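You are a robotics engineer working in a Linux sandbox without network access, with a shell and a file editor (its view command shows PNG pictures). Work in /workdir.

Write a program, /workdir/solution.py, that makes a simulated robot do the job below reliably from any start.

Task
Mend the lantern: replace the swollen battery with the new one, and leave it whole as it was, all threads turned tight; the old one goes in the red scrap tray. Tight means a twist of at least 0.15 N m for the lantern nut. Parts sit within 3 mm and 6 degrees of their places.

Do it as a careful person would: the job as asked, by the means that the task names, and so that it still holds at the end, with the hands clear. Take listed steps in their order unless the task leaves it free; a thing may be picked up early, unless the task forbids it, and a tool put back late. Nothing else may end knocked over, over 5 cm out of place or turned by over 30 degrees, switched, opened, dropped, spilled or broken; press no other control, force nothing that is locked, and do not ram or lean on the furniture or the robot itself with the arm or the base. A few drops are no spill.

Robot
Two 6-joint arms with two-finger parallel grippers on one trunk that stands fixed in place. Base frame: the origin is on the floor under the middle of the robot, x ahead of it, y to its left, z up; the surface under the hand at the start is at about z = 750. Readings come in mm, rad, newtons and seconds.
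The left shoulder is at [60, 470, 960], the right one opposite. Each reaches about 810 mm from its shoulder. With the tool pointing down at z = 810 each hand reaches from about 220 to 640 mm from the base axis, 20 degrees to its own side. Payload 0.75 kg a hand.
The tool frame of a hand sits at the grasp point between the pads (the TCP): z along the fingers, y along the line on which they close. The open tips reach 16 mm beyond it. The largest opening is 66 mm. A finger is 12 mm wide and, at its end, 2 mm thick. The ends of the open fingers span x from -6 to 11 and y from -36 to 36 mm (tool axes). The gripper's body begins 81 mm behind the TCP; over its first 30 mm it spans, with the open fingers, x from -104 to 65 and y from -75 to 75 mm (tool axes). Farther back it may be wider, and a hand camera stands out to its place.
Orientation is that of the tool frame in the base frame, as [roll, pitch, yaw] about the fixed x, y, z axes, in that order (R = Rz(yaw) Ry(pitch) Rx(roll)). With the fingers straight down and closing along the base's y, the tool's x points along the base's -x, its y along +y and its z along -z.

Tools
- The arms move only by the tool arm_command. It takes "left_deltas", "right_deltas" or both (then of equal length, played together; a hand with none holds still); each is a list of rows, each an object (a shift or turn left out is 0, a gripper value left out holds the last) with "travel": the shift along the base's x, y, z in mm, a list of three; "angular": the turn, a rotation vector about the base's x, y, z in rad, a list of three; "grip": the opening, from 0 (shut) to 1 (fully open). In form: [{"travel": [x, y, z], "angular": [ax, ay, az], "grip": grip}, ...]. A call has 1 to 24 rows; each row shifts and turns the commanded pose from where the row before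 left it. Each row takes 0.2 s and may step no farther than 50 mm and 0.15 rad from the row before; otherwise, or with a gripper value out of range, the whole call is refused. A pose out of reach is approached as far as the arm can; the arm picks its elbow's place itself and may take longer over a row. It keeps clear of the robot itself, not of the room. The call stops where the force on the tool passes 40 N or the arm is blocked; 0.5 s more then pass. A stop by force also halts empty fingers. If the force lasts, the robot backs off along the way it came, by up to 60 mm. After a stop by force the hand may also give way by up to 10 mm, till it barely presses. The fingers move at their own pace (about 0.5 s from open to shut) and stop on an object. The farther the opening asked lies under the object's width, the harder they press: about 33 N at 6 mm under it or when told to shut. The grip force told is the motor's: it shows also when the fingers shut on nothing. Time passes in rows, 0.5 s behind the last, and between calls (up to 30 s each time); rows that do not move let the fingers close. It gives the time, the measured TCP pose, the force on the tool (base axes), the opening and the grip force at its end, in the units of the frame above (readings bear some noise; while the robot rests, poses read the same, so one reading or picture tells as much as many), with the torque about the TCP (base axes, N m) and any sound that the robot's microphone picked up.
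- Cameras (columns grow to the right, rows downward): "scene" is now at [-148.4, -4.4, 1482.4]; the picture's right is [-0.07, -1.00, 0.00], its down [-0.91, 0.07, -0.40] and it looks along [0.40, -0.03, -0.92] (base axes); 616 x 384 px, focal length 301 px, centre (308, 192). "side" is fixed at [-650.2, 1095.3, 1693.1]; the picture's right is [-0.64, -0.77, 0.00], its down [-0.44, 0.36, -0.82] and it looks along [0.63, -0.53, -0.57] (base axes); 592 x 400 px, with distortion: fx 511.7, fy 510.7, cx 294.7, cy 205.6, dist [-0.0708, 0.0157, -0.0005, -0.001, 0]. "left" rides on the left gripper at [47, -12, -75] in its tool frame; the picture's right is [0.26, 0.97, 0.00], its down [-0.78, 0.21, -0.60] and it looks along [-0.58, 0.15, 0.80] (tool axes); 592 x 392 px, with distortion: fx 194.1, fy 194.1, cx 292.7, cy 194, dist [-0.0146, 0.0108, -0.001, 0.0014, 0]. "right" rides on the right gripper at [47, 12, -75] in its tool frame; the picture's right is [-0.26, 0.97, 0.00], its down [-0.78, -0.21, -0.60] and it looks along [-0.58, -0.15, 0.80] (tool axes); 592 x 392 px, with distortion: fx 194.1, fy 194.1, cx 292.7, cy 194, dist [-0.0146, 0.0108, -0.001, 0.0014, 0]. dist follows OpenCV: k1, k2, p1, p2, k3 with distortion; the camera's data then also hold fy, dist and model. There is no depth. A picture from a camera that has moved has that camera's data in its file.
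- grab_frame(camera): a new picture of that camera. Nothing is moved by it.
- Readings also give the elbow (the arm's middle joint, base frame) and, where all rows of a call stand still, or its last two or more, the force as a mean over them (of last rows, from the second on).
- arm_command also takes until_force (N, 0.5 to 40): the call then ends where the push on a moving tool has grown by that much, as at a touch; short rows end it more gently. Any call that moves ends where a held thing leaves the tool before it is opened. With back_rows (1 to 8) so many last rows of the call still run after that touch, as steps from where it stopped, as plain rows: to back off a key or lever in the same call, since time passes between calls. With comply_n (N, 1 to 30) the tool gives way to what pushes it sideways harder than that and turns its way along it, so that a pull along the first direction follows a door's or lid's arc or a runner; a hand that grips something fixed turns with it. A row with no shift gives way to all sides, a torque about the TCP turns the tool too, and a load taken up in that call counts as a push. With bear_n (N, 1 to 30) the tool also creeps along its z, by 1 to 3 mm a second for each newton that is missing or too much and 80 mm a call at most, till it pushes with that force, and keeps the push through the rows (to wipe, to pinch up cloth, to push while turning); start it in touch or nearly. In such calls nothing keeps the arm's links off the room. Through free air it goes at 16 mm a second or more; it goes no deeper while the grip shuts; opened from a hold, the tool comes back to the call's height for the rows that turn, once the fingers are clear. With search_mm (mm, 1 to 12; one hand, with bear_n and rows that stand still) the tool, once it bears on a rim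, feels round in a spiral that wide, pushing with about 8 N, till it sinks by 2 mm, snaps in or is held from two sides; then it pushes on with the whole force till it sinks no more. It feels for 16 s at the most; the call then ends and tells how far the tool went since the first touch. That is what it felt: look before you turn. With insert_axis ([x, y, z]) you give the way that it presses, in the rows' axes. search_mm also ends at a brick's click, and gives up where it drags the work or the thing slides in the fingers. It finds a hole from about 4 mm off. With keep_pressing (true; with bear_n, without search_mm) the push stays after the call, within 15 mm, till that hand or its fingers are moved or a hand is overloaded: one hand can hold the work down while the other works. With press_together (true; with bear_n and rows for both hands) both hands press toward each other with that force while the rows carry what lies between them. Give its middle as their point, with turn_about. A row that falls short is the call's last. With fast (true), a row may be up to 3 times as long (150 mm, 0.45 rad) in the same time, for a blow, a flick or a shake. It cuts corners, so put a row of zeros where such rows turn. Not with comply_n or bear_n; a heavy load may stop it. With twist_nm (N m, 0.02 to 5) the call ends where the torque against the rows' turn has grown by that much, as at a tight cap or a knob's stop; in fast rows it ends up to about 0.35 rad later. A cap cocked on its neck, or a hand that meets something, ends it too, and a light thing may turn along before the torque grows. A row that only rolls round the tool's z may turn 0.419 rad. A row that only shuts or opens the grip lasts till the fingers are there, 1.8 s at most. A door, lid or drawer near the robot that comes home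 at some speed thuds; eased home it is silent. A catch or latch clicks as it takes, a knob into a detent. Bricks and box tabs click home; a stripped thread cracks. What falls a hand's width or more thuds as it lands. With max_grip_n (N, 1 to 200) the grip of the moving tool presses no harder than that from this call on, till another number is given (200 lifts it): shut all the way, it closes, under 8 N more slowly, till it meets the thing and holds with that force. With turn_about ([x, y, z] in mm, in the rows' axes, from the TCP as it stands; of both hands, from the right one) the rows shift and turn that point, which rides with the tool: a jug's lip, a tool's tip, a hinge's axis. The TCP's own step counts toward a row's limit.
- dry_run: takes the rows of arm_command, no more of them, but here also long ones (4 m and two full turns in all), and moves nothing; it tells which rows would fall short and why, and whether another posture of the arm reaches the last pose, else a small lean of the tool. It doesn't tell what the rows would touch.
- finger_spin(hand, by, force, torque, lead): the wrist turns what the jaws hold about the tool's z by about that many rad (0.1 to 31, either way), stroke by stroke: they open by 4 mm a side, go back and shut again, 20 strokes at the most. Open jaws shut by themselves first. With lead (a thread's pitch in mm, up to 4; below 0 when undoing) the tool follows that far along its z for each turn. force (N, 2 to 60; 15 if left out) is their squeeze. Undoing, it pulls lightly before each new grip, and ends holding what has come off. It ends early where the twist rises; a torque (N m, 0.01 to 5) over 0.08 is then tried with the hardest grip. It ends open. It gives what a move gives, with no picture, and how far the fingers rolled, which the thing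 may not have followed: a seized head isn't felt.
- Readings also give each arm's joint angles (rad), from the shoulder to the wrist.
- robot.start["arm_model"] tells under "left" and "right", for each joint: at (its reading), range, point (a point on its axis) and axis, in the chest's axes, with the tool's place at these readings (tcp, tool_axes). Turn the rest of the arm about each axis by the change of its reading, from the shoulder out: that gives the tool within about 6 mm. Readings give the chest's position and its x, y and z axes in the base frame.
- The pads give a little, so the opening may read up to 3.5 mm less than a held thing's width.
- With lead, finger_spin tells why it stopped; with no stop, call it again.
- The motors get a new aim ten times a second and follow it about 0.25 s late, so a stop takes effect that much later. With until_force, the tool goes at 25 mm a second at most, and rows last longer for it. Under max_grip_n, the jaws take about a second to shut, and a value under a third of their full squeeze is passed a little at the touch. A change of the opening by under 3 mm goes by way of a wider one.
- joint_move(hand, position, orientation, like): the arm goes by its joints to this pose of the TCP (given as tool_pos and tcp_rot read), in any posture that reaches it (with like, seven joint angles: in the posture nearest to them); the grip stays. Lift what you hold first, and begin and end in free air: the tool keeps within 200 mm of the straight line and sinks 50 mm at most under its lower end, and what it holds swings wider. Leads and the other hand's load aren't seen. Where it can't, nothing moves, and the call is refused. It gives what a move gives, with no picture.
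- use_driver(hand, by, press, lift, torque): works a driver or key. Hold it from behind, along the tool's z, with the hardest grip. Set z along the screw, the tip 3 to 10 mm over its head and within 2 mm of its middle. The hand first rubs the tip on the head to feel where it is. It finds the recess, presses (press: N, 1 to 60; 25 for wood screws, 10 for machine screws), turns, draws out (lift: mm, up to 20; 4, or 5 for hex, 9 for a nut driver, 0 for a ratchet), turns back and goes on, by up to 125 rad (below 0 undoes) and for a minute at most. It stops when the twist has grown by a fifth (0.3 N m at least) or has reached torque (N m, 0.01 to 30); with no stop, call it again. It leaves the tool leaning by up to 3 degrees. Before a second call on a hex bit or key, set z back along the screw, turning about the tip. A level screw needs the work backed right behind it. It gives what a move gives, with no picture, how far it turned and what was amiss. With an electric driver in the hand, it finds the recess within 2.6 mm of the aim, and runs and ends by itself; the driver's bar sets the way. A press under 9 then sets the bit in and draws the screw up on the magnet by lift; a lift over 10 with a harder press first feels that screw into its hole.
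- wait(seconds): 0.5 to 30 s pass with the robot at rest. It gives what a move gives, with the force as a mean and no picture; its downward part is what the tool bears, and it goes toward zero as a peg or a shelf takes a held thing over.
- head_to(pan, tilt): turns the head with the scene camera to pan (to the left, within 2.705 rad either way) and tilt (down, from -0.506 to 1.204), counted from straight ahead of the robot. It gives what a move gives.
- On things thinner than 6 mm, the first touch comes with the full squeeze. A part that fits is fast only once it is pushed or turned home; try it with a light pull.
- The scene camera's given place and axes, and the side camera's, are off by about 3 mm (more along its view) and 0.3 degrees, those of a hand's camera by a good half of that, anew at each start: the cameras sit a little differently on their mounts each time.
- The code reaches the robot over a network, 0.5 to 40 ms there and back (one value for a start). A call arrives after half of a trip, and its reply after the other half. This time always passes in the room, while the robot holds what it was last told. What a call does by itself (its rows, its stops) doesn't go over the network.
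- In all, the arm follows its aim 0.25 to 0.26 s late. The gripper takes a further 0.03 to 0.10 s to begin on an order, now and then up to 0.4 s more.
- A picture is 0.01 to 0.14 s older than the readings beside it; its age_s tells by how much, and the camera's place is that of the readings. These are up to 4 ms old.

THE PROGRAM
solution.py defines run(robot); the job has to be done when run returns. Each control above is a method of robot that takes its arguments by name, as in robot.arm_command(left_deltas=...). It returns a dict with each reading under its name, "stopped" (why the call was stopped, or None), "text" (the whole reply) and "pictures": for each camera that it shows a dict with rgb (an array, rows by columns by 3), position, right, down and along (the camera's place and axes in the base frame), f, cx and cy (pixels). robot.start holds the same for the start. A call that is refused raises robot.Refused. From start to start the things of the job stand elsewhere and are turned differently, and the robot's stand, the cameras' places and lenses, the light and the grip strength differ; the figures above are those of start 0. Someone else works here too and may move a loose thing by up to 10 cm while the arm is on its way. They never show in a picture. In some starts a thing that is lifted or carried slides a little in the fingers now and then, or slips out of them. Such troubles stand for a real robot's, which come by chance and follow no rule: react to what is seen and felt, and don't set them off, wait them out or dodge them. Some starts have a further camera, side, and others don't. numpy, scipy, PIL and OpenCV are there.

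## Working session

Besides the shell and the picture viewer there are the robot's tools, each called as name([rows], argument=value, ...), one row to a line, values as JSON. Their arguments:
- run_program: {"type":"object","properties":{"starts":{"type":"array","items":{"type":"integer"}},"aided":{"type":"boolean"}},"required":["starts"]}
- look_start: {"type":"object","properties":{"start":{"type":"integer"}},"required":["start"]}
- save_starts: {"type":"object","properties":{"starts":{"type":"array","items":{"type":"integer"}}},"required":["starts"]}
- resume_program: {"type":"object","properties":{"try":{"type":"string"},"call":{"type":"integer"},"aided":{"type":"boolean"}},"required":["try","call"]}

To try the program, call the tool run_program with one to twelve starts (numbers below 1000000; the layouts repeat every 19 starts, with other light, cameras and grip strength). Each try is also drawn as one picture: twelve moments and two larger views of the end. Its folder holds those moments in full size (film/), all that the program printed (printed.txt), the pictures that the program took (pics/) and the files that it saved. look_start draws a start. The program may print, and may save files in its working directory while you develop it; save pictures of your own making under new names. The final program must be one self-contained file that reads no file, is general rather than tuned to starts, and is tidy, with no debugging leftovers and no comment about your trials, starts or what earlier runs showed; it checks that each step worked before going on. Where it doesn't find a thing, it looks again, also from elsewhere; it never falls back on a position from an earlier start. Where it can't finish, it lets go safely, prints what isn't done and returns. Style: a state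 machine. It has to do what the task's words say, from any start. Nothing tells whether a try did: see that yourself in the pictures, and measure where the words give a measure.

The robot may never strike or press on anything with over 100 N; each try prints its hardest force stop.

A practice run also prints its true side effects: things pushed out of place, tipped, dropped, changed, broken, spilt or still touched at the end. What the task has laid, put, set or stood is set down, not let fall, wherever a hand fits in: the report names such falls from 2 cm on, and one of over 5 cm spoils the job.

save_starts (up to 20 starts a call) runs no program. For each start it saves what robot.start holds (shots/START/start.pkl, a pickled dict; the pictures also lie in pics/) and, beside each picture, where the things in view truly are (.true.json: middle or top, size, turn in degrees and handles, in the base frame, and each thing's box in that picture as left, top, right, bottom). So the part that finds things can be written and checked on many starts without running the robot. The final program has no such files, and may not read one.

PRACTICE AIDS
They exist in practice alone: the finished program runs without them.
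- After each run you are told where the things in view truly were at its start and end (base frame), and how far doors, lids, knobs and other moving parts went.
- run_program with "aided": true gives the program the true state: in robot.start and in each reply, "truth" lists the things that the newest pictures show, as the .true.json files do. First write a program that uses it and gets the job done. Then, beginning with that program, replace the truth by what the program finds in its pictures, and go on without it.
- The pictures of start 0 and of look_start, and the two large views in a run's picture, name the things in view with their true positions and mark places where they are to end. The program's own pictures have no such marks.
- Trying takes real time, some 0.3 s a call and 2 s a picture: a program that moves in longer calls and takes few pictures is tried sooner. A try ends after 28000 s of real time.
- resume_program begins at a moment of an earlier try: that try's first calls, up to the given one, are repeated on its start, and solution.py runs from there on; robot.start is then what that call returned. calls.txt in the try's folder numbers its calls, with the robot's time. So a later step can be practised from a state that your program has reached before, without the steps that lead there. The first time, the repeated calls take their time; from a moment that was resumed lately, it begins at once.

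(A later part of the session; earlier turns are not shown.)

```bash
cd /workdir; cat src/h_job.py
```

```text
# ----------------------------------------------------------------------------------------- the job

PITCH = 1.0
THREAD = 6.3    # the turns that the tight nut is on the rod by
TWIST = 0.2    # N m over the wrist's idle reading, to be safely above the 0.15 that count as tight
NUT_SEAT = 142.0    # the height of the tight nut's foot on the base
OVER_CAP = 24.0    # the TCP's least height over that, so that the fingertips don't rub on the globe's cap
SWING_GAP = 56.0    # the fingers' gap while they swing back round the nut
TUMBLES = [upright((0, 0, z), yaw) for z, yaw in ((0, 0), (8, 0), (4, 0.3), (4, -0.3))]    # a part back on its seat
TRIES = 8    # for each state


class Job(Hands):
    """The state machine. Each state checks its own result and returns the next one."""

    def __init__(self, robot):
        super().__init__(robot)
        world = self.world
        for thing, height in ((world.deck, RIM), (world.globe, 74.0), (world.nut, NUT_SEAT)):
            self.seats[thing] = Place(upright(Z * height), world.base, ROD_TIP + 7 - height)
            thing.put(upright(Z * height), SEATED, world.base)
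        self.state, self.tries = self.survey, Counter()
        self.thread = THREAD    # the turns that the nut is on the rod by
        self.idle_twists = [0.0]    # the wrist's readings while the nut ran on freely
        self.firm_twists = []    # the twists that the nut has withstood
        self.first_yaw = 0.0    # the lantern's
        self.creep = np.zeros(3)    # how far the turning has dragged the lantern
        self.offset = np.zeros(3)    # how far it has been set from its place on purpose

    def run(self):
        shaken = False
        while self.state:
            name = self.state.__name__
            if self.tries[name] == TRIES:
                return self.give_up()
            self.planner.slack = min(self.tries[name], 4)
            self.tries[name] += 1
            try:
                if shaken:
                    self.recover()
                self.state, shaken = self.state(), False
            except (Setback, self.robot.Refused) as setback:
                print(f'{name}: {setback}')
                shaken = True
        print('The lantern is mended.')

    # States

    def survey(self):
        world = self.world
        self.find(world.board, world.tray, world.base)
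        self.gaze(*GAZES[1])
        self.planner.leaflet = world.find_leaflet(*self.view)
        if world.new not in self.overview(*OVERVIEWS[0], world.base, world.new):
            self.find(world.new)
        self.first_yaw = yaw_of(world.base.pose())
        return self.gain_room

    def gain_room(self):
        """Shifts the lantern if it stands at the end of the arms' reach or close to the leaflet."""
        def margin(shift):
            to_leaflet = np.linalg.norm(wall - shifted(world.base.pose(), shift)[:3, 3], axis=1).min()
            return min(self.spare_reach(arm, shift) - 12, to_leaflet - 112)

        world, arm, wall = self.world, self.nearer_arm(), self.planner.wall()
        if margin(0.0) < 0 and self.tries['gain_room'] < 5:
            for shift in sorted(np.mgrid[-90:91:5, -90:91:5, 0:1].reshape(3, -1).T, key=np.linalg.norm):
                T = shifted(world.base.pose(), shift)
                if (margin(shift) > 16 and world.has_room(world.base, T, 20)
                        and world.on_board(apply(T, world.base.skin), 10).all()):
                    self.shift_lantern(shift, 0.0)
                    return self.gain_room
        return self.unscrew_nut

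    def unscrew_nut(self):
        world = self.world
        if world.nut.parent is world.base:
            arm, low, high = self.wrench()
            while not arm.load:
                if self.thread < -4:
                    raise Setback('the nut does not come off')
                self.grip_nut(arm, low)
                self.turn_nut(arm, high - low, 10)
                if self.thread < 1.3:
                    self.pull_nut(arm)
        self.take_off(world.nut, world.old, world.deck, world.globe)
        return self.remove_globe

    def remove_globe(self):
        self.take_off(self.world.globe, self.world.old, self.world.deck)
        return self.remove_deck

    def remove_deck(self):
        self.take_off(self.world.deck, self.world.old)
        return self.fit_new_battery if self.world.old.known else self.find_old_battery

    def find_old_battery(self):
        """Notes how the old battery stands in the base, which is how the new one has to stand."""
        world = self.world
        seat = self.peer(world.old, [Place(upright((x, 0, 5), yaw), world.base, LIP + 3)
                                     for x in (-27, 27) for yaw in (0, np.pi)], 3 * SEATED)
        if not seat:
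            raise Setback('the old battery is not to be seen')
        self.seats[world.old] = self.seats[world.new] = seat
        return self.scrap_old_battery

    def scrap_old_battery(self):
        world = self.world
        if world.old.parent is not world.tray:
            rest = world.old.rest()
            self.deliver(world.old, [(np.hypot(x, y) / 20, Place(upright((x, y, 4), yaw) @ rest, world.tray, 40))
                                     for x in (0, -18, 18) for y in (0, -18, 18) for yaw in ALL_ROUND])
        return self.inspect if world.new.parent is world.base else self.fit_new_battery

    def fit_new_battery(self):
        new = self.world.new
        if new.lies():
            self.deliver(new, self.planner.spots(new))
        self.put_on(new)
        return self.fit_deck

    def fit_deck(self):
        self.put_on(self.world.deck)
        return self.fit_globe

    def fit_globe(self):
        self.put_on(self.world.globe)
        return self.start_nut

    def start_nut(self):
        """Sets the nut on the rod's tip and gives it a first turn. A light pull tells whether it has caught."""
        arm, low, high = self.wrench()
        for nudge in NUDGES[:6]:
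            if self.world.nut.parent is self.world.base:
                self.grip_nut(arm, high)
            else:
                self.fetch_nut(arm)
                self.perch_nut(arm, high, nudge)
            self.idle_twists, self.firm_twists = [self.turn_nut(arm, low - high, 4)], []
            self.pull_nut(arm)
            if not arm.load:
                return self.screw_nut
        self.set_aside(self.world.nut)
        raise Setback('the nut does not catch the thread')

    def screw_nut(self):
        """Runs the nut down in long strokes until it is about to bear."""
        if self.world.nut.parent is not self.world.base:
            return self.start_nut
        arm, low, high = self.wrench()
        while self.thread < THREAD - 1.8:
            self.grip_nut(arm, high)
            twist = self.turn_nut(arm, low - high, 10)
            if twist > np.median(self.idle_twists) + 0.15:
                break
            self.idle_twists.append(twist)
        return self.tighten_nut

    def tighten_nut(self):
        """Turns on until the twist shows in several grips, the last among them. After an early jam it starts over."""
        if self.world.nut.parent is not self.world.base:
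            return self.start_nut
        arm, low, high = self.wrench()
        while len(self.firm_twists) < (2 if self.thread > THREAD else 3):
            if self.thread > THREAD + 3:
                return self.start_nut
            self.grip_nut(arm, high)
            twist = self.inch_nut(arm, high - low)
            self.firm_twists = self.firm_twists + [twist] if twist >= TWIST else self.firm_twists[1:]
        print(f'The nut is on by {self.thread:.1f} turns and tight with {np.mean(self.firm_twists):.2f} N m.')
        return self.inspect if self.thread > THREAD - 1.5 else self.unscrew_nut

    def set_back(self):
        self.shift_lantern(-self.offset, self.lost_yaw())
        return self.inspect

    def inspect(self):
        """Takes the hands away and makes sure that the lantern stands and the old battery lies in the tray."""
        world = self.world
        self.withdraw()
        self.find(world.base)
        if (abs(self.lost_yaw()) > 0.25 or np.linalg.norm(self.offset) > 12) and self.tries['set_back'] < 3:
            return self.set_back
        self.find(world.tray)
        if world.old.parent is not world.tray:
            return self.scrap_old_battery
        if not world.fills_tray(*self.view):
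            raise Doubt(world.old, 'the scrap tray looks empty')
        return None

    # Parts

    def take_off(self, thing, *later):
        if thing.parent:
            self.set_aside(thing, later)

    def put_on(self, thing):
        """Brings a part to its seat. A round one may sit at another yaw if it must."""
        seat = self.seats[thing]
        self.deliver(thing, [(5 * bool(yaw), seat._replace(local=seat.local @ upright((0, 0, 0), yaw)))
                             for yaw in ([0] if thing.shape.period else ALL_ROUND)])

    def lost_yaw(self):
        """By how much the lantern has to be turned to stand as it did."""
        return wrap(2 * (self.first_yaw - yaw_of(self.world.base.pose()))) / 2

    def shift_lantern(self, shift, angle):
        """Lifts the closed lantern a little by its nut, and shifts and turns it. The tool leans for more reach."""
        base, arm = self.world.base, self.nearer_arm()
        lean = np.clip((25 - min(self.spare_reach(arm), self.spare_reach(arm, shift))) / 180, 0, 0.45)
        self.grip_nut(arm, arm.heading(pose(base.pose()[:3, 3], DOWN))[0] - angle / 2, lean)
        start, stand = arm.pose(), base.pose()
        goal = shifted(stand, shift) @ upright((0, 0, 0), angle)
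        end = goal @ inverse(stand) @ start
        for T in (start, end):
            arm.line(raised(T, 12), 4, free=False)
        self.lower(arm, end, 12, -2)
        base.put(goal, 2 * SLIDING)
        self.withdraw()
        self.find(base)
        self.offset += (base.pose() - stand)[:3, 3]

    # The nut

    def over_rod(self):
        """The tool's highest pose while it works the nut."""
        return pose(self.world.base.pose()[:3, 3] + Z * (ROD_TIP + NUT.grip.height + 3), DOWN)

    def spare_reach(self, arm, shift=0.0):
        return REACH - np.linalg.norm(arm.wrist(shifted(self.over_rod(), shift)))

    def nearer_arm(self):
        return max(self.arms, key=self.spare_reach)

    def wrench(self):
        """The arm that can turn the nut, and the yaws between which it can."""
        arm = self.nearer_arm()
        sweep = self.planner.sweep(arm, self.over_rod()[:3, 3] - Z * 10, SWING_GAP)
        if self.spare_reach(arm) < -3 - self.planner.slack or not sweep:
            raise Setback('no arm can turn the nut')
        return arm, *sweep

    def fetch_nut(self, arm):
        """Gets the loose nut squarely into this hand. If need be, it is first brought to a better spot."""
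        def holds():
            return [hold for _, by, hold in self.planner.holds(nut, [self.place_of(nut)])
                    if by is arm and hold[2, 2] < -0.98]

        def reach(spot):
            return shortfall(REACH - np.linalg.norm(arm.wrist(spot.local @ pose(Z * NUT.grip.height, DOWN))), 10, 50)

        nut = self.world.nut
        if arm.load is not nut or nut.local()[2, 2] > -0.98:
            if self.holder(nut) or not holds():
                self.set_aside(nut, afterwards=reach)
            if not holds():
                raise Doubt(nut, 'the nut is out of reach')
            self.take(arm, nut, holds()[0])

    def perch_nut(self, arm, yaw, nudge):
        """Rests the held nut on the middle of the rod's tip, with the tool at this yaw."""
        nut, base = self.world.nut, self.world.base
        yaw = yaw_of(pose(axes=turn(Z * yaw) @ DOWN) @ nut.local()) - yaw_of(base.pose())
        place = Place(upright(nudge[:3, 3] + Z * (ROD_TIP - 0.7), yaw), base, 8)
        for _ in range(4):
            if not self.seat(arm, place, 4):
                raise Setback('the nut does not come down on the rod')
            if apart(nut.pose(), pose_of(place)) < 1.2:
                break
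            arm.line(raised(arm.pose(), place.rise), 4, free=False)
        else:
            self.seat(arm, place, 4)
        arm.load, self.thread = None, 0.0
        nut.put(upright(Z * (ROD_TIP - 0.7), yaw), SEATED * 2, base)

    def grip_nut(self, arm, yaw, lean=0.0):
        """Takes a fresh grip on the nut, with the tool at this yaw and lean."""
        def goal():
            height = max(NUT.grip.height, NUT_SEAT + OVER_CAP - nut.local()[2, 3])
            return pose(nut.pose()[:3, 3] + Z * height, turn(Z * yaw) @ DOWN @ turn(Y * -lean))

        nut, base = self.world.nut, self.world.base
        if arm.clamps(nut) and apart(arm.pose(), goal()) < 20:
            stand = base.pose()
            arm.send(arm.bear())
            arm.grip(SWING_GAP)
            arm.line(raised(arm.pose(), 3), free=False)
            arm.send(arm.roll(yaw - sum(arm.heading(arm.pose()))) + [STILL] * 3)
            self.align(arm, goal, nut, 1.0)
            self.creep += (base.pose() - stand)[:3, 3]
        else:
            self.reach_round(arm, nut, inverse(nut.pose()) @ goal())
        self.close_on(arm, nut)

    def turn_nut(self, arm, angle, force):
        """Turns the gripped nut and returns the twist. Pressing on it keeps the lantern from turning along."""
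        nut, before = self.world.nut, arm.tool.angles[5]
        press = [] if arm.pressing else arm.bear(force, np.clip(-self.creep / 4, -4, 4)) + [STILL]
        arm.send(press + arm.roll(angle, 0.41 if abs(angle) > 1 else 0.15) + [STILL] * 3)
        turns = np.copysign(arm.tool.angles[5] - before, angle) / (2 * np.pi)
        self.thread -= turns
        nut.put(raised(nut.local(), PITCH * turns), SEATED * [1, 1, 0, 1, 1, 2], nut.parent)
        self.world.base.loosen(SLIDING / 3 * abs(turns))
        if arm.stopped or not arm.clamps(nut):
            raise Setback(f'the turn failed: {arm.stopped or "the nut has left the fingers"}')
        return arm.twist

    def inch_nut(self, arm, angle):
        """Turns the gripped nut on in short steps and returns the twist.

        It ends when the nut is tight, when the fingers roll off it or slide down it, or when the angle is used up.
        """
        start, gap, twists = arm.pose(), arm.gap, [0.0]
        while np.mean(twists[-2:]) < TWIST:
            is_bearing = self.firm_twists or max(twists[-2:]) > 0.08 or self.thread > THREAD - 0.4
            step = min(angle, 0.25 if is_bearing else 0.6)
            twists.append(self.turn_nut(arm, -step, 14) - np.median(self.idle_twists))
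            angle -= step
            if angle < 0.2 or apart(arm.pose(), start) > 4 or (start - arm.pose())[2, 3] > 5.5 or arm.gap < gap - 1.3:
                return max(twists[-3:])
        return np.mean(twists[-2:])

    def pull_nut(self, arm):
        """Lifts the gripped nut a little. It is in hand if it is seen to leave the rod; else it is set down again."""
        nut, base = self.world.nut, self.world.base
        arm.send(arm.bear())
        start, seat, stand = arm.pose(), nut.local(), base.pose()
        arm.line(raised(start, 14), 4, free=False)
        if not arm.clamps(nut):
            raise Setback('the nut has left the fingers')
        risen = arm.pose()[2, 3] - start[2, 3]
        nut.put(inverse(start) @ stand @ seat, NUT.grip.play / 2, arm.tool)
        arm.load = nut
        base.put(raised(stand, risen / 2), [0.02, 0.02, 0.03, 1.5, 1.5, 5])
        seen = self.look(arm)
        is_off = nut in seen and base in seen and (nut.pose() - base.pose() @ seat)[2, 3] > 0.6 * risen
        base.put(stand, SLIDING / 2)
        if not is_off:
            arm.load = None
            nut.put(seat, SEATED * 2, base)
            self.lower(arm, start, risen, -2)

    # Setbacks

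    def is_over_seat(self, thing):
        return thing in self.seats and apart(thing.pose(), pose_of(self.seats[thing])) < 25

    def withdraw(self):
        """Finds out what the hands still hold. Empty ones open and go straight up."""
        for arm in self.arms:
            if arm.load and not arm.clamps(arm.load):
                thing, arm.load = arm.load, None
                thing.lose()
                if self.is_over_seat(thing):
                    thing.put(self.seats[thing].local, ASKEW, self.world.base)
            if not arm.parked and not arm.load:
                arm.send(arm.bear())
                arm.grip(max(arm.gap, arm.opening))
                arm.line(raised(arm.pose(), max(0, FLOOR + 200 - arm.pose()[2, 3])), 15, free=False)

    def recover(self):
        """Frees the hands, takes a fresh look at everything and searches for what has gone astray.

        After several setbacks in one state, a look with the head is no longer enough to clear a doubt.
        """
        things = self.world.things
        self.withdraw()
        lasting = [thing for thing in things if thing.doubtful and self.planner.slack > 2]
        self.gaze(*GAZES[0])
        self.find(*[thing for thing in things if thing.doubtful and not thing.shape.grip])
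        for thing in things:
            if (thing.doubtful or thing in lasting) and thing.shape.grip and not self.holder(thing):
                self.retrieve(thing)

    def retrieve(self, thing):
        """Finds a part again: in the lantern or the tray if it was last there, else standing free."""
        world = self.world
        if self.is_over_seat(thing):
            seat = self.place_of(thing) if thing.parent else self.seats[thing]
            if self.peer(thing, [seat._replace(local=seat.local @ nudge) for nudge in TUMBLES], ASKEW):
                return
        if thing is world.old:
            self.find(world.tray)
            if world.fills_tray(*self.view):
                thing.put(upright(Z * 4), 3 * SLIDING, world.tray)
                thing.doubtful = False
                return
        thing.lose()
        self.find(thing)
        world.locate(*self.view, thing)

    def give_up(self):
        """Sets down what is held, on a free spot or else right where it is, and takes the hands away."""
        print(f'Not done: {self.state.__name__.replace("_", " ")}, and all that follows it.')
        for thing in self.world.things:
            thing.doubtful = False
        for arm in self.arms:
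            with suppress(Setback, self.robot.Refused):
                if arm.load and arm.clamps(arm.load):
                    self.set_aside(arm.load)
            with suppress(Setback, self.robot.Refused):
                if arm.load and arm.clamps(arm.load):
                    height = arm.load.pose()[2, 3] - TABLE
                    self.lower(arm, raised(arm.pose(), -height), height, -10)
            arm.load = None
        with suppress(Setback, self.robot.Refused):
            self.withdraw()
            for arm in self.arms:
                self.park(arm)


def run(robot):
    Job(robot).run()
```

```bash
cd /workdir; cat src/f_plan.py src/g_hands.py
```

```text
# ---------------------------------------------------------------------------------------- planning

# A place for a thing: its pose on what it will rest on (None: the work place), and how far above
# that pose the thing is free of it.
Place = namedtuple('Place', 'local parent rise')
Move = namedtuple('Move', 'arm hold place')
TRUNK = np.mgrid[104:165:20, -450:601:12, 837:838].reshape(3, -1).T    # the robot keeps its hands out of this edge


def first(option):
    return option[0]


def pose_of(place):
    return place.parent.pose() @ place.local if place.parent else place.local


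def holds_of(thing):
    """The tool's poses in the frame of a thing that it holds, as (cost, hold) pairs."""
    grip = thing.shape.grip
    for rank, yaw in enumerate(grip.yaws):
        for lean in (0.8, 1.2, 1.57, 1.95, 2.3) if thing.lies() else grip.leans:
            for slant in {lean, -lean}:
                axes, off = turn(Z * yaw) @ DOWN @ turn(Y * slant), slant - grip.best_lean
                if thing.lies():
                    yield from ((abs(z - 34) / 6, pose(Z * z - 15 * axes[:, 2], axes)) for z in (20, 37, 48))
                else:
                    cost = ((rank // 2 + 10 * (rank > 5)) * bool(thing.shape.period)
                            + max(-3 * off, 10 * off) + 6 * (lean > 0.5))
                    yield cost, pose(Z * grip.height - grip.pivot * (axes[:, 2] + Z * (1 - lean / 2)), axes)


def shortfall(value, least, wish):
    """A cost that is 0 from `wish` up, grows to 1 at `least` and is infinite under that."""
    return np.inf if value < least else max(0, (wish - value) / (wish - least)) ** 2


class Planner:
    """Chooses arms, grips, free spots and clear ways."""

    def __init__(self, world, arms):
        self.world, self.arms = world, arms
        self.leaflet = 220.0    # its distance from the board's middle
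        self.slack = 0    # by how much the usual margins may be cut
        self.failures = []    # the arms and tool poses with which a grip or a fit has failed

    def wall(self):
        """Points on a wall that stands in for the leaflet at the board's left end."""
        board = self.world.board.pose()
        points = np.mgrid[0:1, -120:121:15, 0:271:15].reshape(3, -1).T + X * self.leaflet * np.sign(board[1, 0])
        return apply(board, points)

    def obstacles(self, *ignored):
        return np.concatenate([TRUNK, self.wall()] + [thing.points() for thing in self.world.things
                                                      if thing.known and thing not in ignored])

    def judge(self, thing, parent, slack=0, ignored=None):
        """A function for the cost of taking or leaving the thing at a place on this parent, infinite if none."""
        snug, slack = 1 - slack, slack + self.slack
        near = [other for other in parent.family() if other is not thing] if parent else []
        around, beneath = self.obstacles(thing, ignored, *near), [other.points() for other in near]
        gripper, most_lean = gripper_solids(thing.shape.grip.opening), 0.5 if parent is self.world.base else 1.05

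        def effort(arm, hold, place):
            if parent and thing is self.world.deck and abs(hold[1, 1]) > 0.45:
                return np.inf    # seen from its end, the deck hides the base beneath it
            T = pose_of(place) @ hold
            cost = (3 * shortfall(REACH - np.linalg.norm(arm.wrist(raised(T, place.rise))), -slack, 30)
                    + 3 * shortfall(np.linalg.norm(arm.wrist(T)[:2]), 200, 280)
                    + 3 * shortfall(ROLL - abs(arm.heading(T)[1]) + min(0, -0.9 - T[2, 2]), -slack / 25, ROLL)
                    + shortfall(most_lean - np.arccos(min(1, -T[2, 2])), 0, 0.06)
                    + shortfall(apply(T, [(-104, 0, -81), (65, 0, -68)])[:, 2].min() - FLOOR, 15, 40)
                    + 4 * sum(by is arm and apart(T, P) < 15 and angle_between(T, P) < 0.15 for by, P in self.failures)
                    + 2 * shortfall(arm.bend(T), 0.35, 0.55)
                    + 2 * shortfall(BEND - arm.bend(raised(T, max(place.rise, 40))), 0, 0.25))
            if cost < np.inf and beneath:
                cost += 3 * shortfall(room(gripper, T, np.concatenate(beneath)), snug, 9)
            for lift in (0, 40, 80):
                if cost < np.inf:
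                    P = arm.in_reach(raised(T, lift))
                    cost += 4 * shortfall(min(room(gripper, P, around),
                                              room(thing.shape.solids, P @ inverse(hold), around) + 3), 4 - slack, 25)
            return cost
        return effort

    def holds(self, thing, places, ignored=None):
        """The ways to hold a thing at one of these places, as (cost, arm, hold), each arm's best first."""
        effort, options = self.judge(thing, places[0].parent, ignored=ignored), []
        for arm in self.arms:
            found = [(cost + min(effort(arm, hold, place) for place in places), arm, hold)
                     for cost, hold in holds_of(thing)]
            options += sorted((option for option in found if option[0] < np.inf), key=first)[:16]
        return options

    def move(self, thing, holds, places, afterwards, slack):
        """The best way to take a thing by one of these holds to one of these (cost, place) pairs, or None.

        `afterwards(place)` is what a place will cost later on.
        """
        effort = self.judge(thing, places[0][1].parent, slack)
        options = [(taking + leaving + arm.parked, Move(arm, hold, place))
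                   for taking, arm, hold in holds for leaving, place in places]
        best, least, tried, later = None, np.inf, 0, {}
        for cost, move in sorted(options, key=first):
            if cost >= least or tried > 400:
                break
            if afterwards and id(move.place) not in later:
                later[id(move.place)] = afterwards(move.place)
            cost += later.get(id(move.place), 0)
            if cost < least:
                cost += effort(*move)
                tried += cost < np.inf
            if cost < least:
                best, least = move, cost
        return best

    def onward_cost(self, thing, places):
        """A function for the cost of taking the thing on from a spot to one of these places."""
        holds, effort = self.holds(thing, places), self.judge(thing, None)
        return lambda spot: min((cost + effort(arm, hold, spot) for cost, arm, hold in holds), default=np.inf)

    def hindrance(self, thing, other):
        """A function for how much harder it gets to take the other thing, with this one on a spot."""
        holds = sorted(self.holds(other, [Place(other.pose(), None, 20)], thing), key=first)[:4]
        gripper = gripper_solids(other.shape.grip.opening)

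        def extra(spot):
            points = apply(spot.local, thing.skin)
            return min([15] + [cost - holds[0][0] + 4 * shortfall(room(gripper, other.pose() @ hold, points), 8, 28)
                               for cost, _, hold in holds])
        return extra if holds and not other.parent else None

    def spots(self, thing, rest=np.eye(4), later=()):
        """Free places on the board, as (cost, place) pairs, that leave room for the things set aside later."""
        world, board = self.world, self.world.board.pose()
        taken = [apply(inverse(board), other.points())[:, :2] for other in world.things[1:]
                 if other.known and other is not thing and not other.parent]
        grid = np.mgrid[-190:191:10, -90:91:10].reshape(2, -1).T
        places = apply(board, np.column_stack([grid, 0 * grid[:, 0]]))
        far = np.array([np.linalg.norm(places[:, :2] - arm.tool.shoulder[:2], axis=1) for arm in self.arms])
        for item in (*later, thing):
            is_battery, tree, options = item in (world.old, world.new), cKDTree(np.concatenate(taken)), []
            foot = apply(rest, item.skin) if item is thing else item.skin
            foot = foot[ConvexHull(foot[:, :2]).vertices]
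            foot = np.concatenate([foot + share * (np.roll(foot, 1, 0) - foot) for share in (0, 0.33, 0.67)])
            reach = np.clip(((far.max(0) if is_battery else far[0]) - 510) / 50, 0, None) ** 2
            for yaw in np.arange(8) * np.pi / 4 if item.shape.period else [0]:
                outline = grid[:, None] + apply(upright((0, 0, 0), yaw), foot)[:, :2]
                gap = np.minimum(tree.query(outline)[0].min(1), tree.query(grid)[0] - 10)
                rim = ([210, 105] - np.abs(outline)).min((1, 2))
                cost = (8 * np.clip(1 - gap / (70 if item is world.nut else 40), 0, None) ** 2 + reach
                        + 3 * np.clip(1 - rim / 25, 0, None) ** 2 + np.minimum(gap, 100) / 100)
                cost += 4 * np.clip(1 - np.linalg.norm(places[:, :2] - world.base.pose()[:2, 3], axis=1) / 150, 0, None)
                options += [(cost[k], k, yaw, outline[k]) for k in np.flatnonzero((gap > 7) & (rim > 9))]
            options.sort(key=first)
            taken += [option[3] for option in options[:1]]
        count = (500 if thing.shape.period else 50) * (6 if thing.lies() or self.slack else 1)
        return [(cost, Place(upright(places[k], yaw_of(board) + yaw + extra) @ rest, None, 20))
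                for cost, k, yaw, _ in options[:count]
                for extra in ([0] if thing.shape.period else np.arange(8) * np.pi / 4)]

    def route(self, arm, goal, gap):
        """The two corners of the lowest clear way to the goal: up, across and down."""
        start, load = arm.pose(), arm.load
        points, gripper = self.obstacles(load), gripper_solids(gap)
        lowest = max(start[2, 3], goal[2, 3], FLOOR + (0 if load or arm.is_at(goal, 30, np.inf) else 190))
        for height in np.arange(lowest, max(lowest + 1, 1110), 12):
            corners = [arm.in_reach(raised(T, height - T[2, 3])) for T in (start, goal)]
            way = arm.path(*corners, 12)
            if (all(room(gripper, T, points) > 10 for T in way)
                    and (not load or all(room(load.shape.solids, T @ load.local(), points) > 16 for T in way))):
                break
        return corners

    def sweep(self, arm, position, gap):
        """The widest range of yaws through which the tool can roll here, or None."""
        bearing = arm.heading(pose(position, DOWN))[0]
        yaws = bearing + np.linspace(-2.65, 2.65, 54)
        points, gripper = self.obstacles(*self.world.base.family(), self.world.nut), gripper_solids(gap)
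        rooms = np.array([room(gripper, pose(position, turn(Z * yaw) @ DOWN), points) for yaw in yaws])
        for margin in (15, 5, -5, -15):
            ends = np.flatnonzero(np.diff(np.r_[0, rooms > margin, 0])).reshape(-1, 2)
            begin, end = max(ends, key=np.ptp, default=(0, 0))
            if end - begin > 20:
                return yaws[begin], yaws[end - 1]
        return None


# ---------------------------------------------------------------------------------------- handling

PARKS = dict(left=(300.0, 430.0, 1100.0), right=(300.0, -430.0, 1100.0))
GAZES = ((0.1, 0.95), (0.4, 0.85), (-0.3, 1.05))    # the head's pan and tilt
OVERVIEWS = (('left', 60, 0), ('right', -90, 0), ('left', 110, -1.2), ('right', -150, 1.2), ('left', 0, 1.5),
             ('right', -60, -1.5))    # a hand, its place left of the board's middle and its yaw
SIDESTEPS = ((0, 0, 0), (40, 0, 0), (0, -40, 0), (-35, 15, 0), (30, -30, 30))    # against glare
NEAR = 40.0    # how far above a grip the hand takes its last look
NUDGES = [upright((x, y, 0), yaw) for x, y, yaw in (    # offsets for one try after another at a snug fit
    (0, 0, 0), (0, 0, 0), (1, 0, 0.02), (-1, 0, -0.02), (0, 1, -0.02), (0, -1, 0.02),
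    (1.5, 1.5, 0), (-1.5, -1.5, 0), (1.5, -1.5, 0.04), (-1.5, 1.5, -0.04))]


class Hands:
    """Looking, going, taking and putting down, each with its own check."""

    def __init__(self, robot):
        self.robot, self.world = robot, World()
        self.head = Camera(self.world, np.eye(4), [0.005] * 3 + [3, 3, 4])
        self.arms = self.left, self.right = [Arm(robot, self.world, side) for side in PARKS]
        self.planner = Planner(self.world, self.arms)
        self.seats = {}    # each part's place in the lantern
        self.view = None    # the last picture and its camera

    # Looking

    def study(self, picture, camera, wanted):
        """Updates all that the picture shows and searches it for the wanted things. Returns what was seen."""
        world, seen, self.view = self.world, [], (picture, camera)
        for thing in world.things:
            if not thing.parent and (thing.known or thing in wanted) and (camera.oriented or thing is world.board):
                if world.locate(picture, camera, thing, thing in wanted):
                    seen += thing.family()
                    camera.oriented = True
        return seen

    def look(self, arm, *wanted):
        if arm.load and not arm.clamps(arm.load):
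            raise Setback(f'the {arm.load.name} has left the fingers')
        picture, world, held = arm.picture(), self.world, []
        if arm.views <= 3 and arm.gap > FULL_GAP - 2:
            world.fit(picture, arm.camera, lambda: [(arm.tool, Feature(finger_edges(arm.gap), 'light', -1))])
        for hull in finger_hulls(arm.gap):
            picture.cover(apply(inverse(arm.camera.local()), hull))
        if arm.load:
            arm.load.loosen(arm.load.shape.grip.play / 3)
            held = [arm.load] * world.locate(picture, arm.camera, arm.load)
            for solid in arm.load.shape.solids:
                picture.cover(apply(inverse(arm.camera.pose()) @ arm.load.pose(), solid.skin()))
        return held + self.study(picture, arm.camera, wanted)

    def gaze(self, pan, tilt, *wanted):
        """Looks with the head, with both arms out of its way."""
        for arm in (self.right, self.left):
            self.park(arm)
        self.robot.head_to(pan=pan, tilt=tilt)
        picture = Picture(self.robot.grab_frame(camera='scene')['pictures']['scene'])
        self.head.anchor = picture.given
        if (pan, tilt) == GAZES[0]:
            self.world.note_changes(picture)
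        return self.study(picture, self.head, wanted)

    def hover(self, arm, goal, *wanted):
        """Looks from a pose above all things."""
        self.cross(arm, arm.in_reach(goal), FULL_GAP)
        arm.line(arm.in_reach(goal))
        return self.look(arm, *wanted)

    def overview(self, side, left, yaw, *wanted):
        goal = pose(self.world.board.pose()[:3, 3] + (-50, left, 270), turn(Z * yaw) @ DOWN)
        return self.hover(getattr(self, side), goal, *wanted)

    def orient(self, arm):
        """Shows the board to a hand's camera that has not seen it yet."""
        for view in OVERVIEWS:
            if view[0] == arm.side and not arm.camera.oriented:
                self.overview(*view)
        if not arm.camera.oriented:
            raise Setback(f'the {arm.side} camera does not find the board')

    def look_down(self, point, *wanted):
        """Looks down on a point with the free hand that is best placed for it, from another side at each try."""
        goal = pose((point[0] - 25, min(point[1], self.world.board.pose()[1, 3] + 150), FLOOR + 190), DOWN)
        goal = shifted(goal, SIDESTEPS[self.planner.slack])
        arm = min((arm for arm in self.arms if not arm.load),
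                  key=lambda arm: np.linalg.norm(arm.wrist(goal)) + 100 * arm.parked)
        self.orient(arm)
        return self.hover(arm, goal, *wanted)

    def find(self, *things):
        """Looks with the head, then with the hands from several sides, until all these things are seen."""
        looks = [partial(self.gaze, *way) for way in GAZES]
        looks += [partial(self.overview, *view) for view in OVERVIEWS if not getattr(self, view[0]).load]
        missing, tried = list(things), []
        for look in looks:
            if missing and (self.world.board.known or look.func == self.gaze):
                seen = look(*missing)
                missing = [thing for thing in missing
                           if not (self.confirm(thing, tried) if thing.has_fallen else thing in seen)]
        if missing:
            raise Setback('not found: ' + ', '.join(thing.name for thing in missing))

    def confirm(self, thing, tried):
        """Looks down on where a lost thing seems to be, and on untried places where something like it showed.

        From afar, other things may line up to its shape.
        """
        points = [thing.points().mean(0)] if thing.known else []
        for _, point in sorted(thing.hints, key=first, reverse=True):
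            if len(points) < 2 and all(np.linalg.norm(point - other) > 60 for other in tried + points):
                points.append(point)
        for point in points:
            if thing in self.look_down(point, thing):
                return True
            tried.append(point)
            thing.lose()
        return False

    def peer(self, thing, places, spread):
        """Looks down on the lantern and returns the one of these places in it that shows the thing, or None."""
        def score(place):
            world.restore(saved)
            thing.put(place.local, spread, place.parent)
            return world.fit(*self.view, lambda: world.outline(*self.view, [thing]))[0]

        world = self.world
        self.look_down(world.base.pose()[:3, 3])
        saved = world.save()
        best = max(places, key=score)
        if score(best) < (0.5 if thing in world.green else 0.36):
            world.restore(saved)
            return None
        thing.doubtful = False
        return best

    # Going

    def park(self, arm):
        if not arm.parked:
            here, goal = arm.pose(), pose(PARKS[arm.side], DOWN)
            arm.line(raised(here, max(0, goal[2, 3] - here[2, 3])))
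            arm.line(goal, 40)
            arm.rest_at(PARKS[arm.side])

    def cross(self, arm, goal, gap=None):
        """Goes up and across until it is over the goal, with the other arm out of the way."""
        self.park(self.left if arm is self.right else self.right)
        up, over = self.planner.route(arm, goal, gap or arm.gap)
        if up[2, 3] > arm.pose()[2, 3] + 3:
            arm.line(raised(arm.pose(), up[2, 3] - arm.pose()[2, 3]), 20, free=False)
        arm.line(over, gap=gap)

    def follow(self, arm, goal, needed=None):
        """Looks again and returns the goal, unless a needed thing is gone or the goal has changed too much."""
        before = goal()
        if needed not in self.look(arm) + [None]:
            raise Doubt(needed.parent or needed, f'the {needed.name} is not where it was')
        if apart(before, goal()) > 18 or angle_between(before, goal()) > 0.35:
            raise Setback('the goal has moved')
        return goal()

    def travel(self, arm, goal, gap=None):
        """Crosses over to the goal and comes down to it, unless something in view is no longer in its place."""
        self.cross(arm, goal(), gap)
        if not arm.is_at(goal(), 8, 15):
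            aim = self.follow(arm, goal)
            for thing in self.world.things[1:]:
                if thing.doubtful:
                    raise Setback(f'the {thing.name} has moved')
            arm.line(aim)

    def align(self, arm, goal, needed, level):
        """Looks and corrects until the tool is this near to the goal."""
        for _ in range(4):
            aim = self.follow(arm, goal, needed)
            was_near = arm.is_at(arm.in_reach(aim), 4 * level, 6)
            arm.settle(aim, level)
            if was_near:
                return

    def lower(self, arm, goal, start, end, give=4):
        """Goes down in stages, to the end or until it lags by `give`. Returns its height over the goal."""
        for lift in np.linspace(start, end, int(abs(start - end) / 6) + 2)[1:]:
            arm.line(raised(goal, lift), 4, free=False)
            height = arm.pose()[2, 3] - goal[2, 3]
            if height > lift + give:
                break
        return height

    # Taking and putting down

    def holder(self, thing):
        return next((arm for arm in self.arms if arm.load is thing), None)

    def place_of(self, thing):
        return Place(thing.local(), thing.parent, self.seats[thing].rise if thing.parent is self.world.base else 20)

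    def reach_round(self, arm, thing, hold):
        """Brings the open fingers round a thing."""
        def goal(lift=0.0):
            return raised(thing.pose() @ hold, lift)

        self.orient(arm)
        self.travel(arm, lambda: goal(NEAR), thing.shape.grip.opening)
        self.align(arm, lambda: goal(NEAR), thing, 1.5)
        arm.line(goal(22), 10)
        if self.lower(arm, goal(), 22, 0, 8) > 8:
            self.planner.failures.append((arm, goal()))
            raise Doubt(thing, f'the fingers were held up over the {thing.name}')
        self.align(arm, goal, thing, 1.0)

    def close_on(self, arm, thing):
        arm.grip(0)
        if not arm.clamps(thing):
            self.planner.failures.append((arm, arm.pose()))
            raise Doubt(thing, f'the fingers closed to {arm.gap} mm on the {thing.name}')
        if thing.parent:
            thing.parent.loosen(SLIDING / 3)

    def take(self, arm, thing, hold):
        """Grips a thing and lifts it clear. If it slides in the fingers, it is put back."""
        self.reach_round(arm, thing, hold)
        self.close_on(arm, thing)
        place = self.place_of(thing)
        thing.hand_over(arm.tool, thing.shape.grip.play)
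        arm.load, gripped = thing, thing.local()
        arm.line(raised(arm.pose(), place.rise), 8, free=False)
        if place.parent:
            place.parent.loosen(SLIDING / 2)
        if thing not in self.look(arm):
            raise Setback(f'the {thing.name} is not well in hand')
        if (arm.pose() @ gripped - thing.pose())[2, 3] > 6:
            self.put_down(arm, place)
            raise Setback(f'the {thing.name} slid in the fingers')

    def seat(self, arm, place, depth=10):
        """Lowers the load to its place, and tries anew where it is held up. Tells whether it got there."""
        def goal(lift, nudge=np.eye(4)):
            return raised(pose_of(place) @ nudge, lift) @ inverse(thing.local())

        def height():
            return (thing.pose() - pose_of(place))[2, 3]

        thing, level = arm.load, 0.6 if place.parent is self.world.base else 2.5
        if apart(thing.pose(), pose_of(place)) > 4:
            self.travel(arm, lambda: goal(place.rise))
        for nudge in NUDGES:
            if height() > place.rise - 7:
                lift = place.rise
                self.align(arm, lambda: goal(lift, nudge), place.parent, level)
            else:    # part of the way in, where each further sideways move would drag the lantern along
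                lift = height()
                arm.line(goal(lift, nudge), free=False)
            if self.planner.judge(thing, place.parent, slack=6)(arm, inverse(thing.local()), place) == np.inf:
                raise Setback(f'the place for the {thing.name} is no longer free')
            self.lower(arm, goal(0, nudge), lift, -depth)
            if place.parent:
                place.parent.loosen(SLIDING / 3)
            self.look(arm)
            if height() < 2:
                return True
            arm.line(raised(arm.pose(), 6), 4, free=False)
        self.planner.failures.append((arm, goal(0)))
        return False

    def let_go(self, arm, place):
        thing, here = arm.load, arm.load.pose()
        arm.send(arm.bear())
        arm.grip(thing.shape.grip.opening)
        arm.load = None
        if place.parent is self.world.base:
            thing.put(place.local, SEATED * 3, place.parent)
        else:
            there = pose_of(place)
            here = pose((*here[:2, 3], there[2, 3]), turn(Z * yaw_of(here @ inverse(there))) @ there[:3, :3])
            thing.put(inverse(place.parent.pose()) @ here if place.parent else here, SLIDING / 2, place.parent)

    def put_down(self, arm, place):
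        """Leaves the load at its place, if it goes there. Tells whether it did."""
        thing = arm.load
        if not self.seat(arm, place):
            return False
        self.let_go(arm, place)
        arm.line(raised(arm.pose(), NEAR), 10, free=False)
        if thing not in self.look(arm):
            raise Doubt(thing.parent or thing, f'the {thing.name} is not where it was put')
        return True

    def carry(self, thing, places, afterwards=None):
        """Takes a thing to one of the places that `places()` offers. Tells whether it got there."""
        def plan(holds, slack):
            options = places()
            return options and self.planner.move(thing, holds, options, afterwards, slack)

        arm = self.holder(thing)
        if not arm:
            move = plan(self.planner.holds(thing, [self.place_of(thing)]), 0)
            if not move:
                return False
            arm = move.arm
            self.take(arm, thing, move.hold)
        move = plan([(0, arm, inverse(thing.local()))], 3)
        return bool(move) and self.put_down(arm, move.place)

    def set_aside(self, thing, later=(), afterwards=None):
        """Puts a thing on a free spot of the board, leaving room for the later ones if it can."""
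        afterwards = afterwards or self.planner.hindrance(thing, self.world.new)
        for spared in (later, ()):
            if self.carry(thing, lambda: self.planner.spots(thing, thing.rest(), spared), afterwards):
                return
        message = f'no arm can bring the {thing.name} to a free spot'
        raise Setback(message) if thing.parent else Doubt(thing, message)

    def make_room(self, thing):
        """Moves a part away that keeps the fingers from a thing."""
        world, here = self.world, [self.place_of(thing)]
        if not self.holder(thing) and not self.planner.holds(thing, here):
            for other in (world.nut, world.globe, world.deck, world.new):
                if other is not thing and not other.parent and self.planner.holds(thing, here, other):
                    return self.set_aside(other, afterwards=self.planner.hindrance(other, thing))

    def deliver(self, thing, places):
        """Takes a thing to one of these places, by way of a spot on the board where one grip can't do it."""
        self.make_room(thing)
        for _ in range(3):
            if self.carry(thing, lambda: places):
                return
            self.set_aside(thing, afterwards=self.planner.onward_cost(thing, [place for _, place in places[:16]]))
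        raise Setback(f'no arm can bring the {thing.name} to its place')
```

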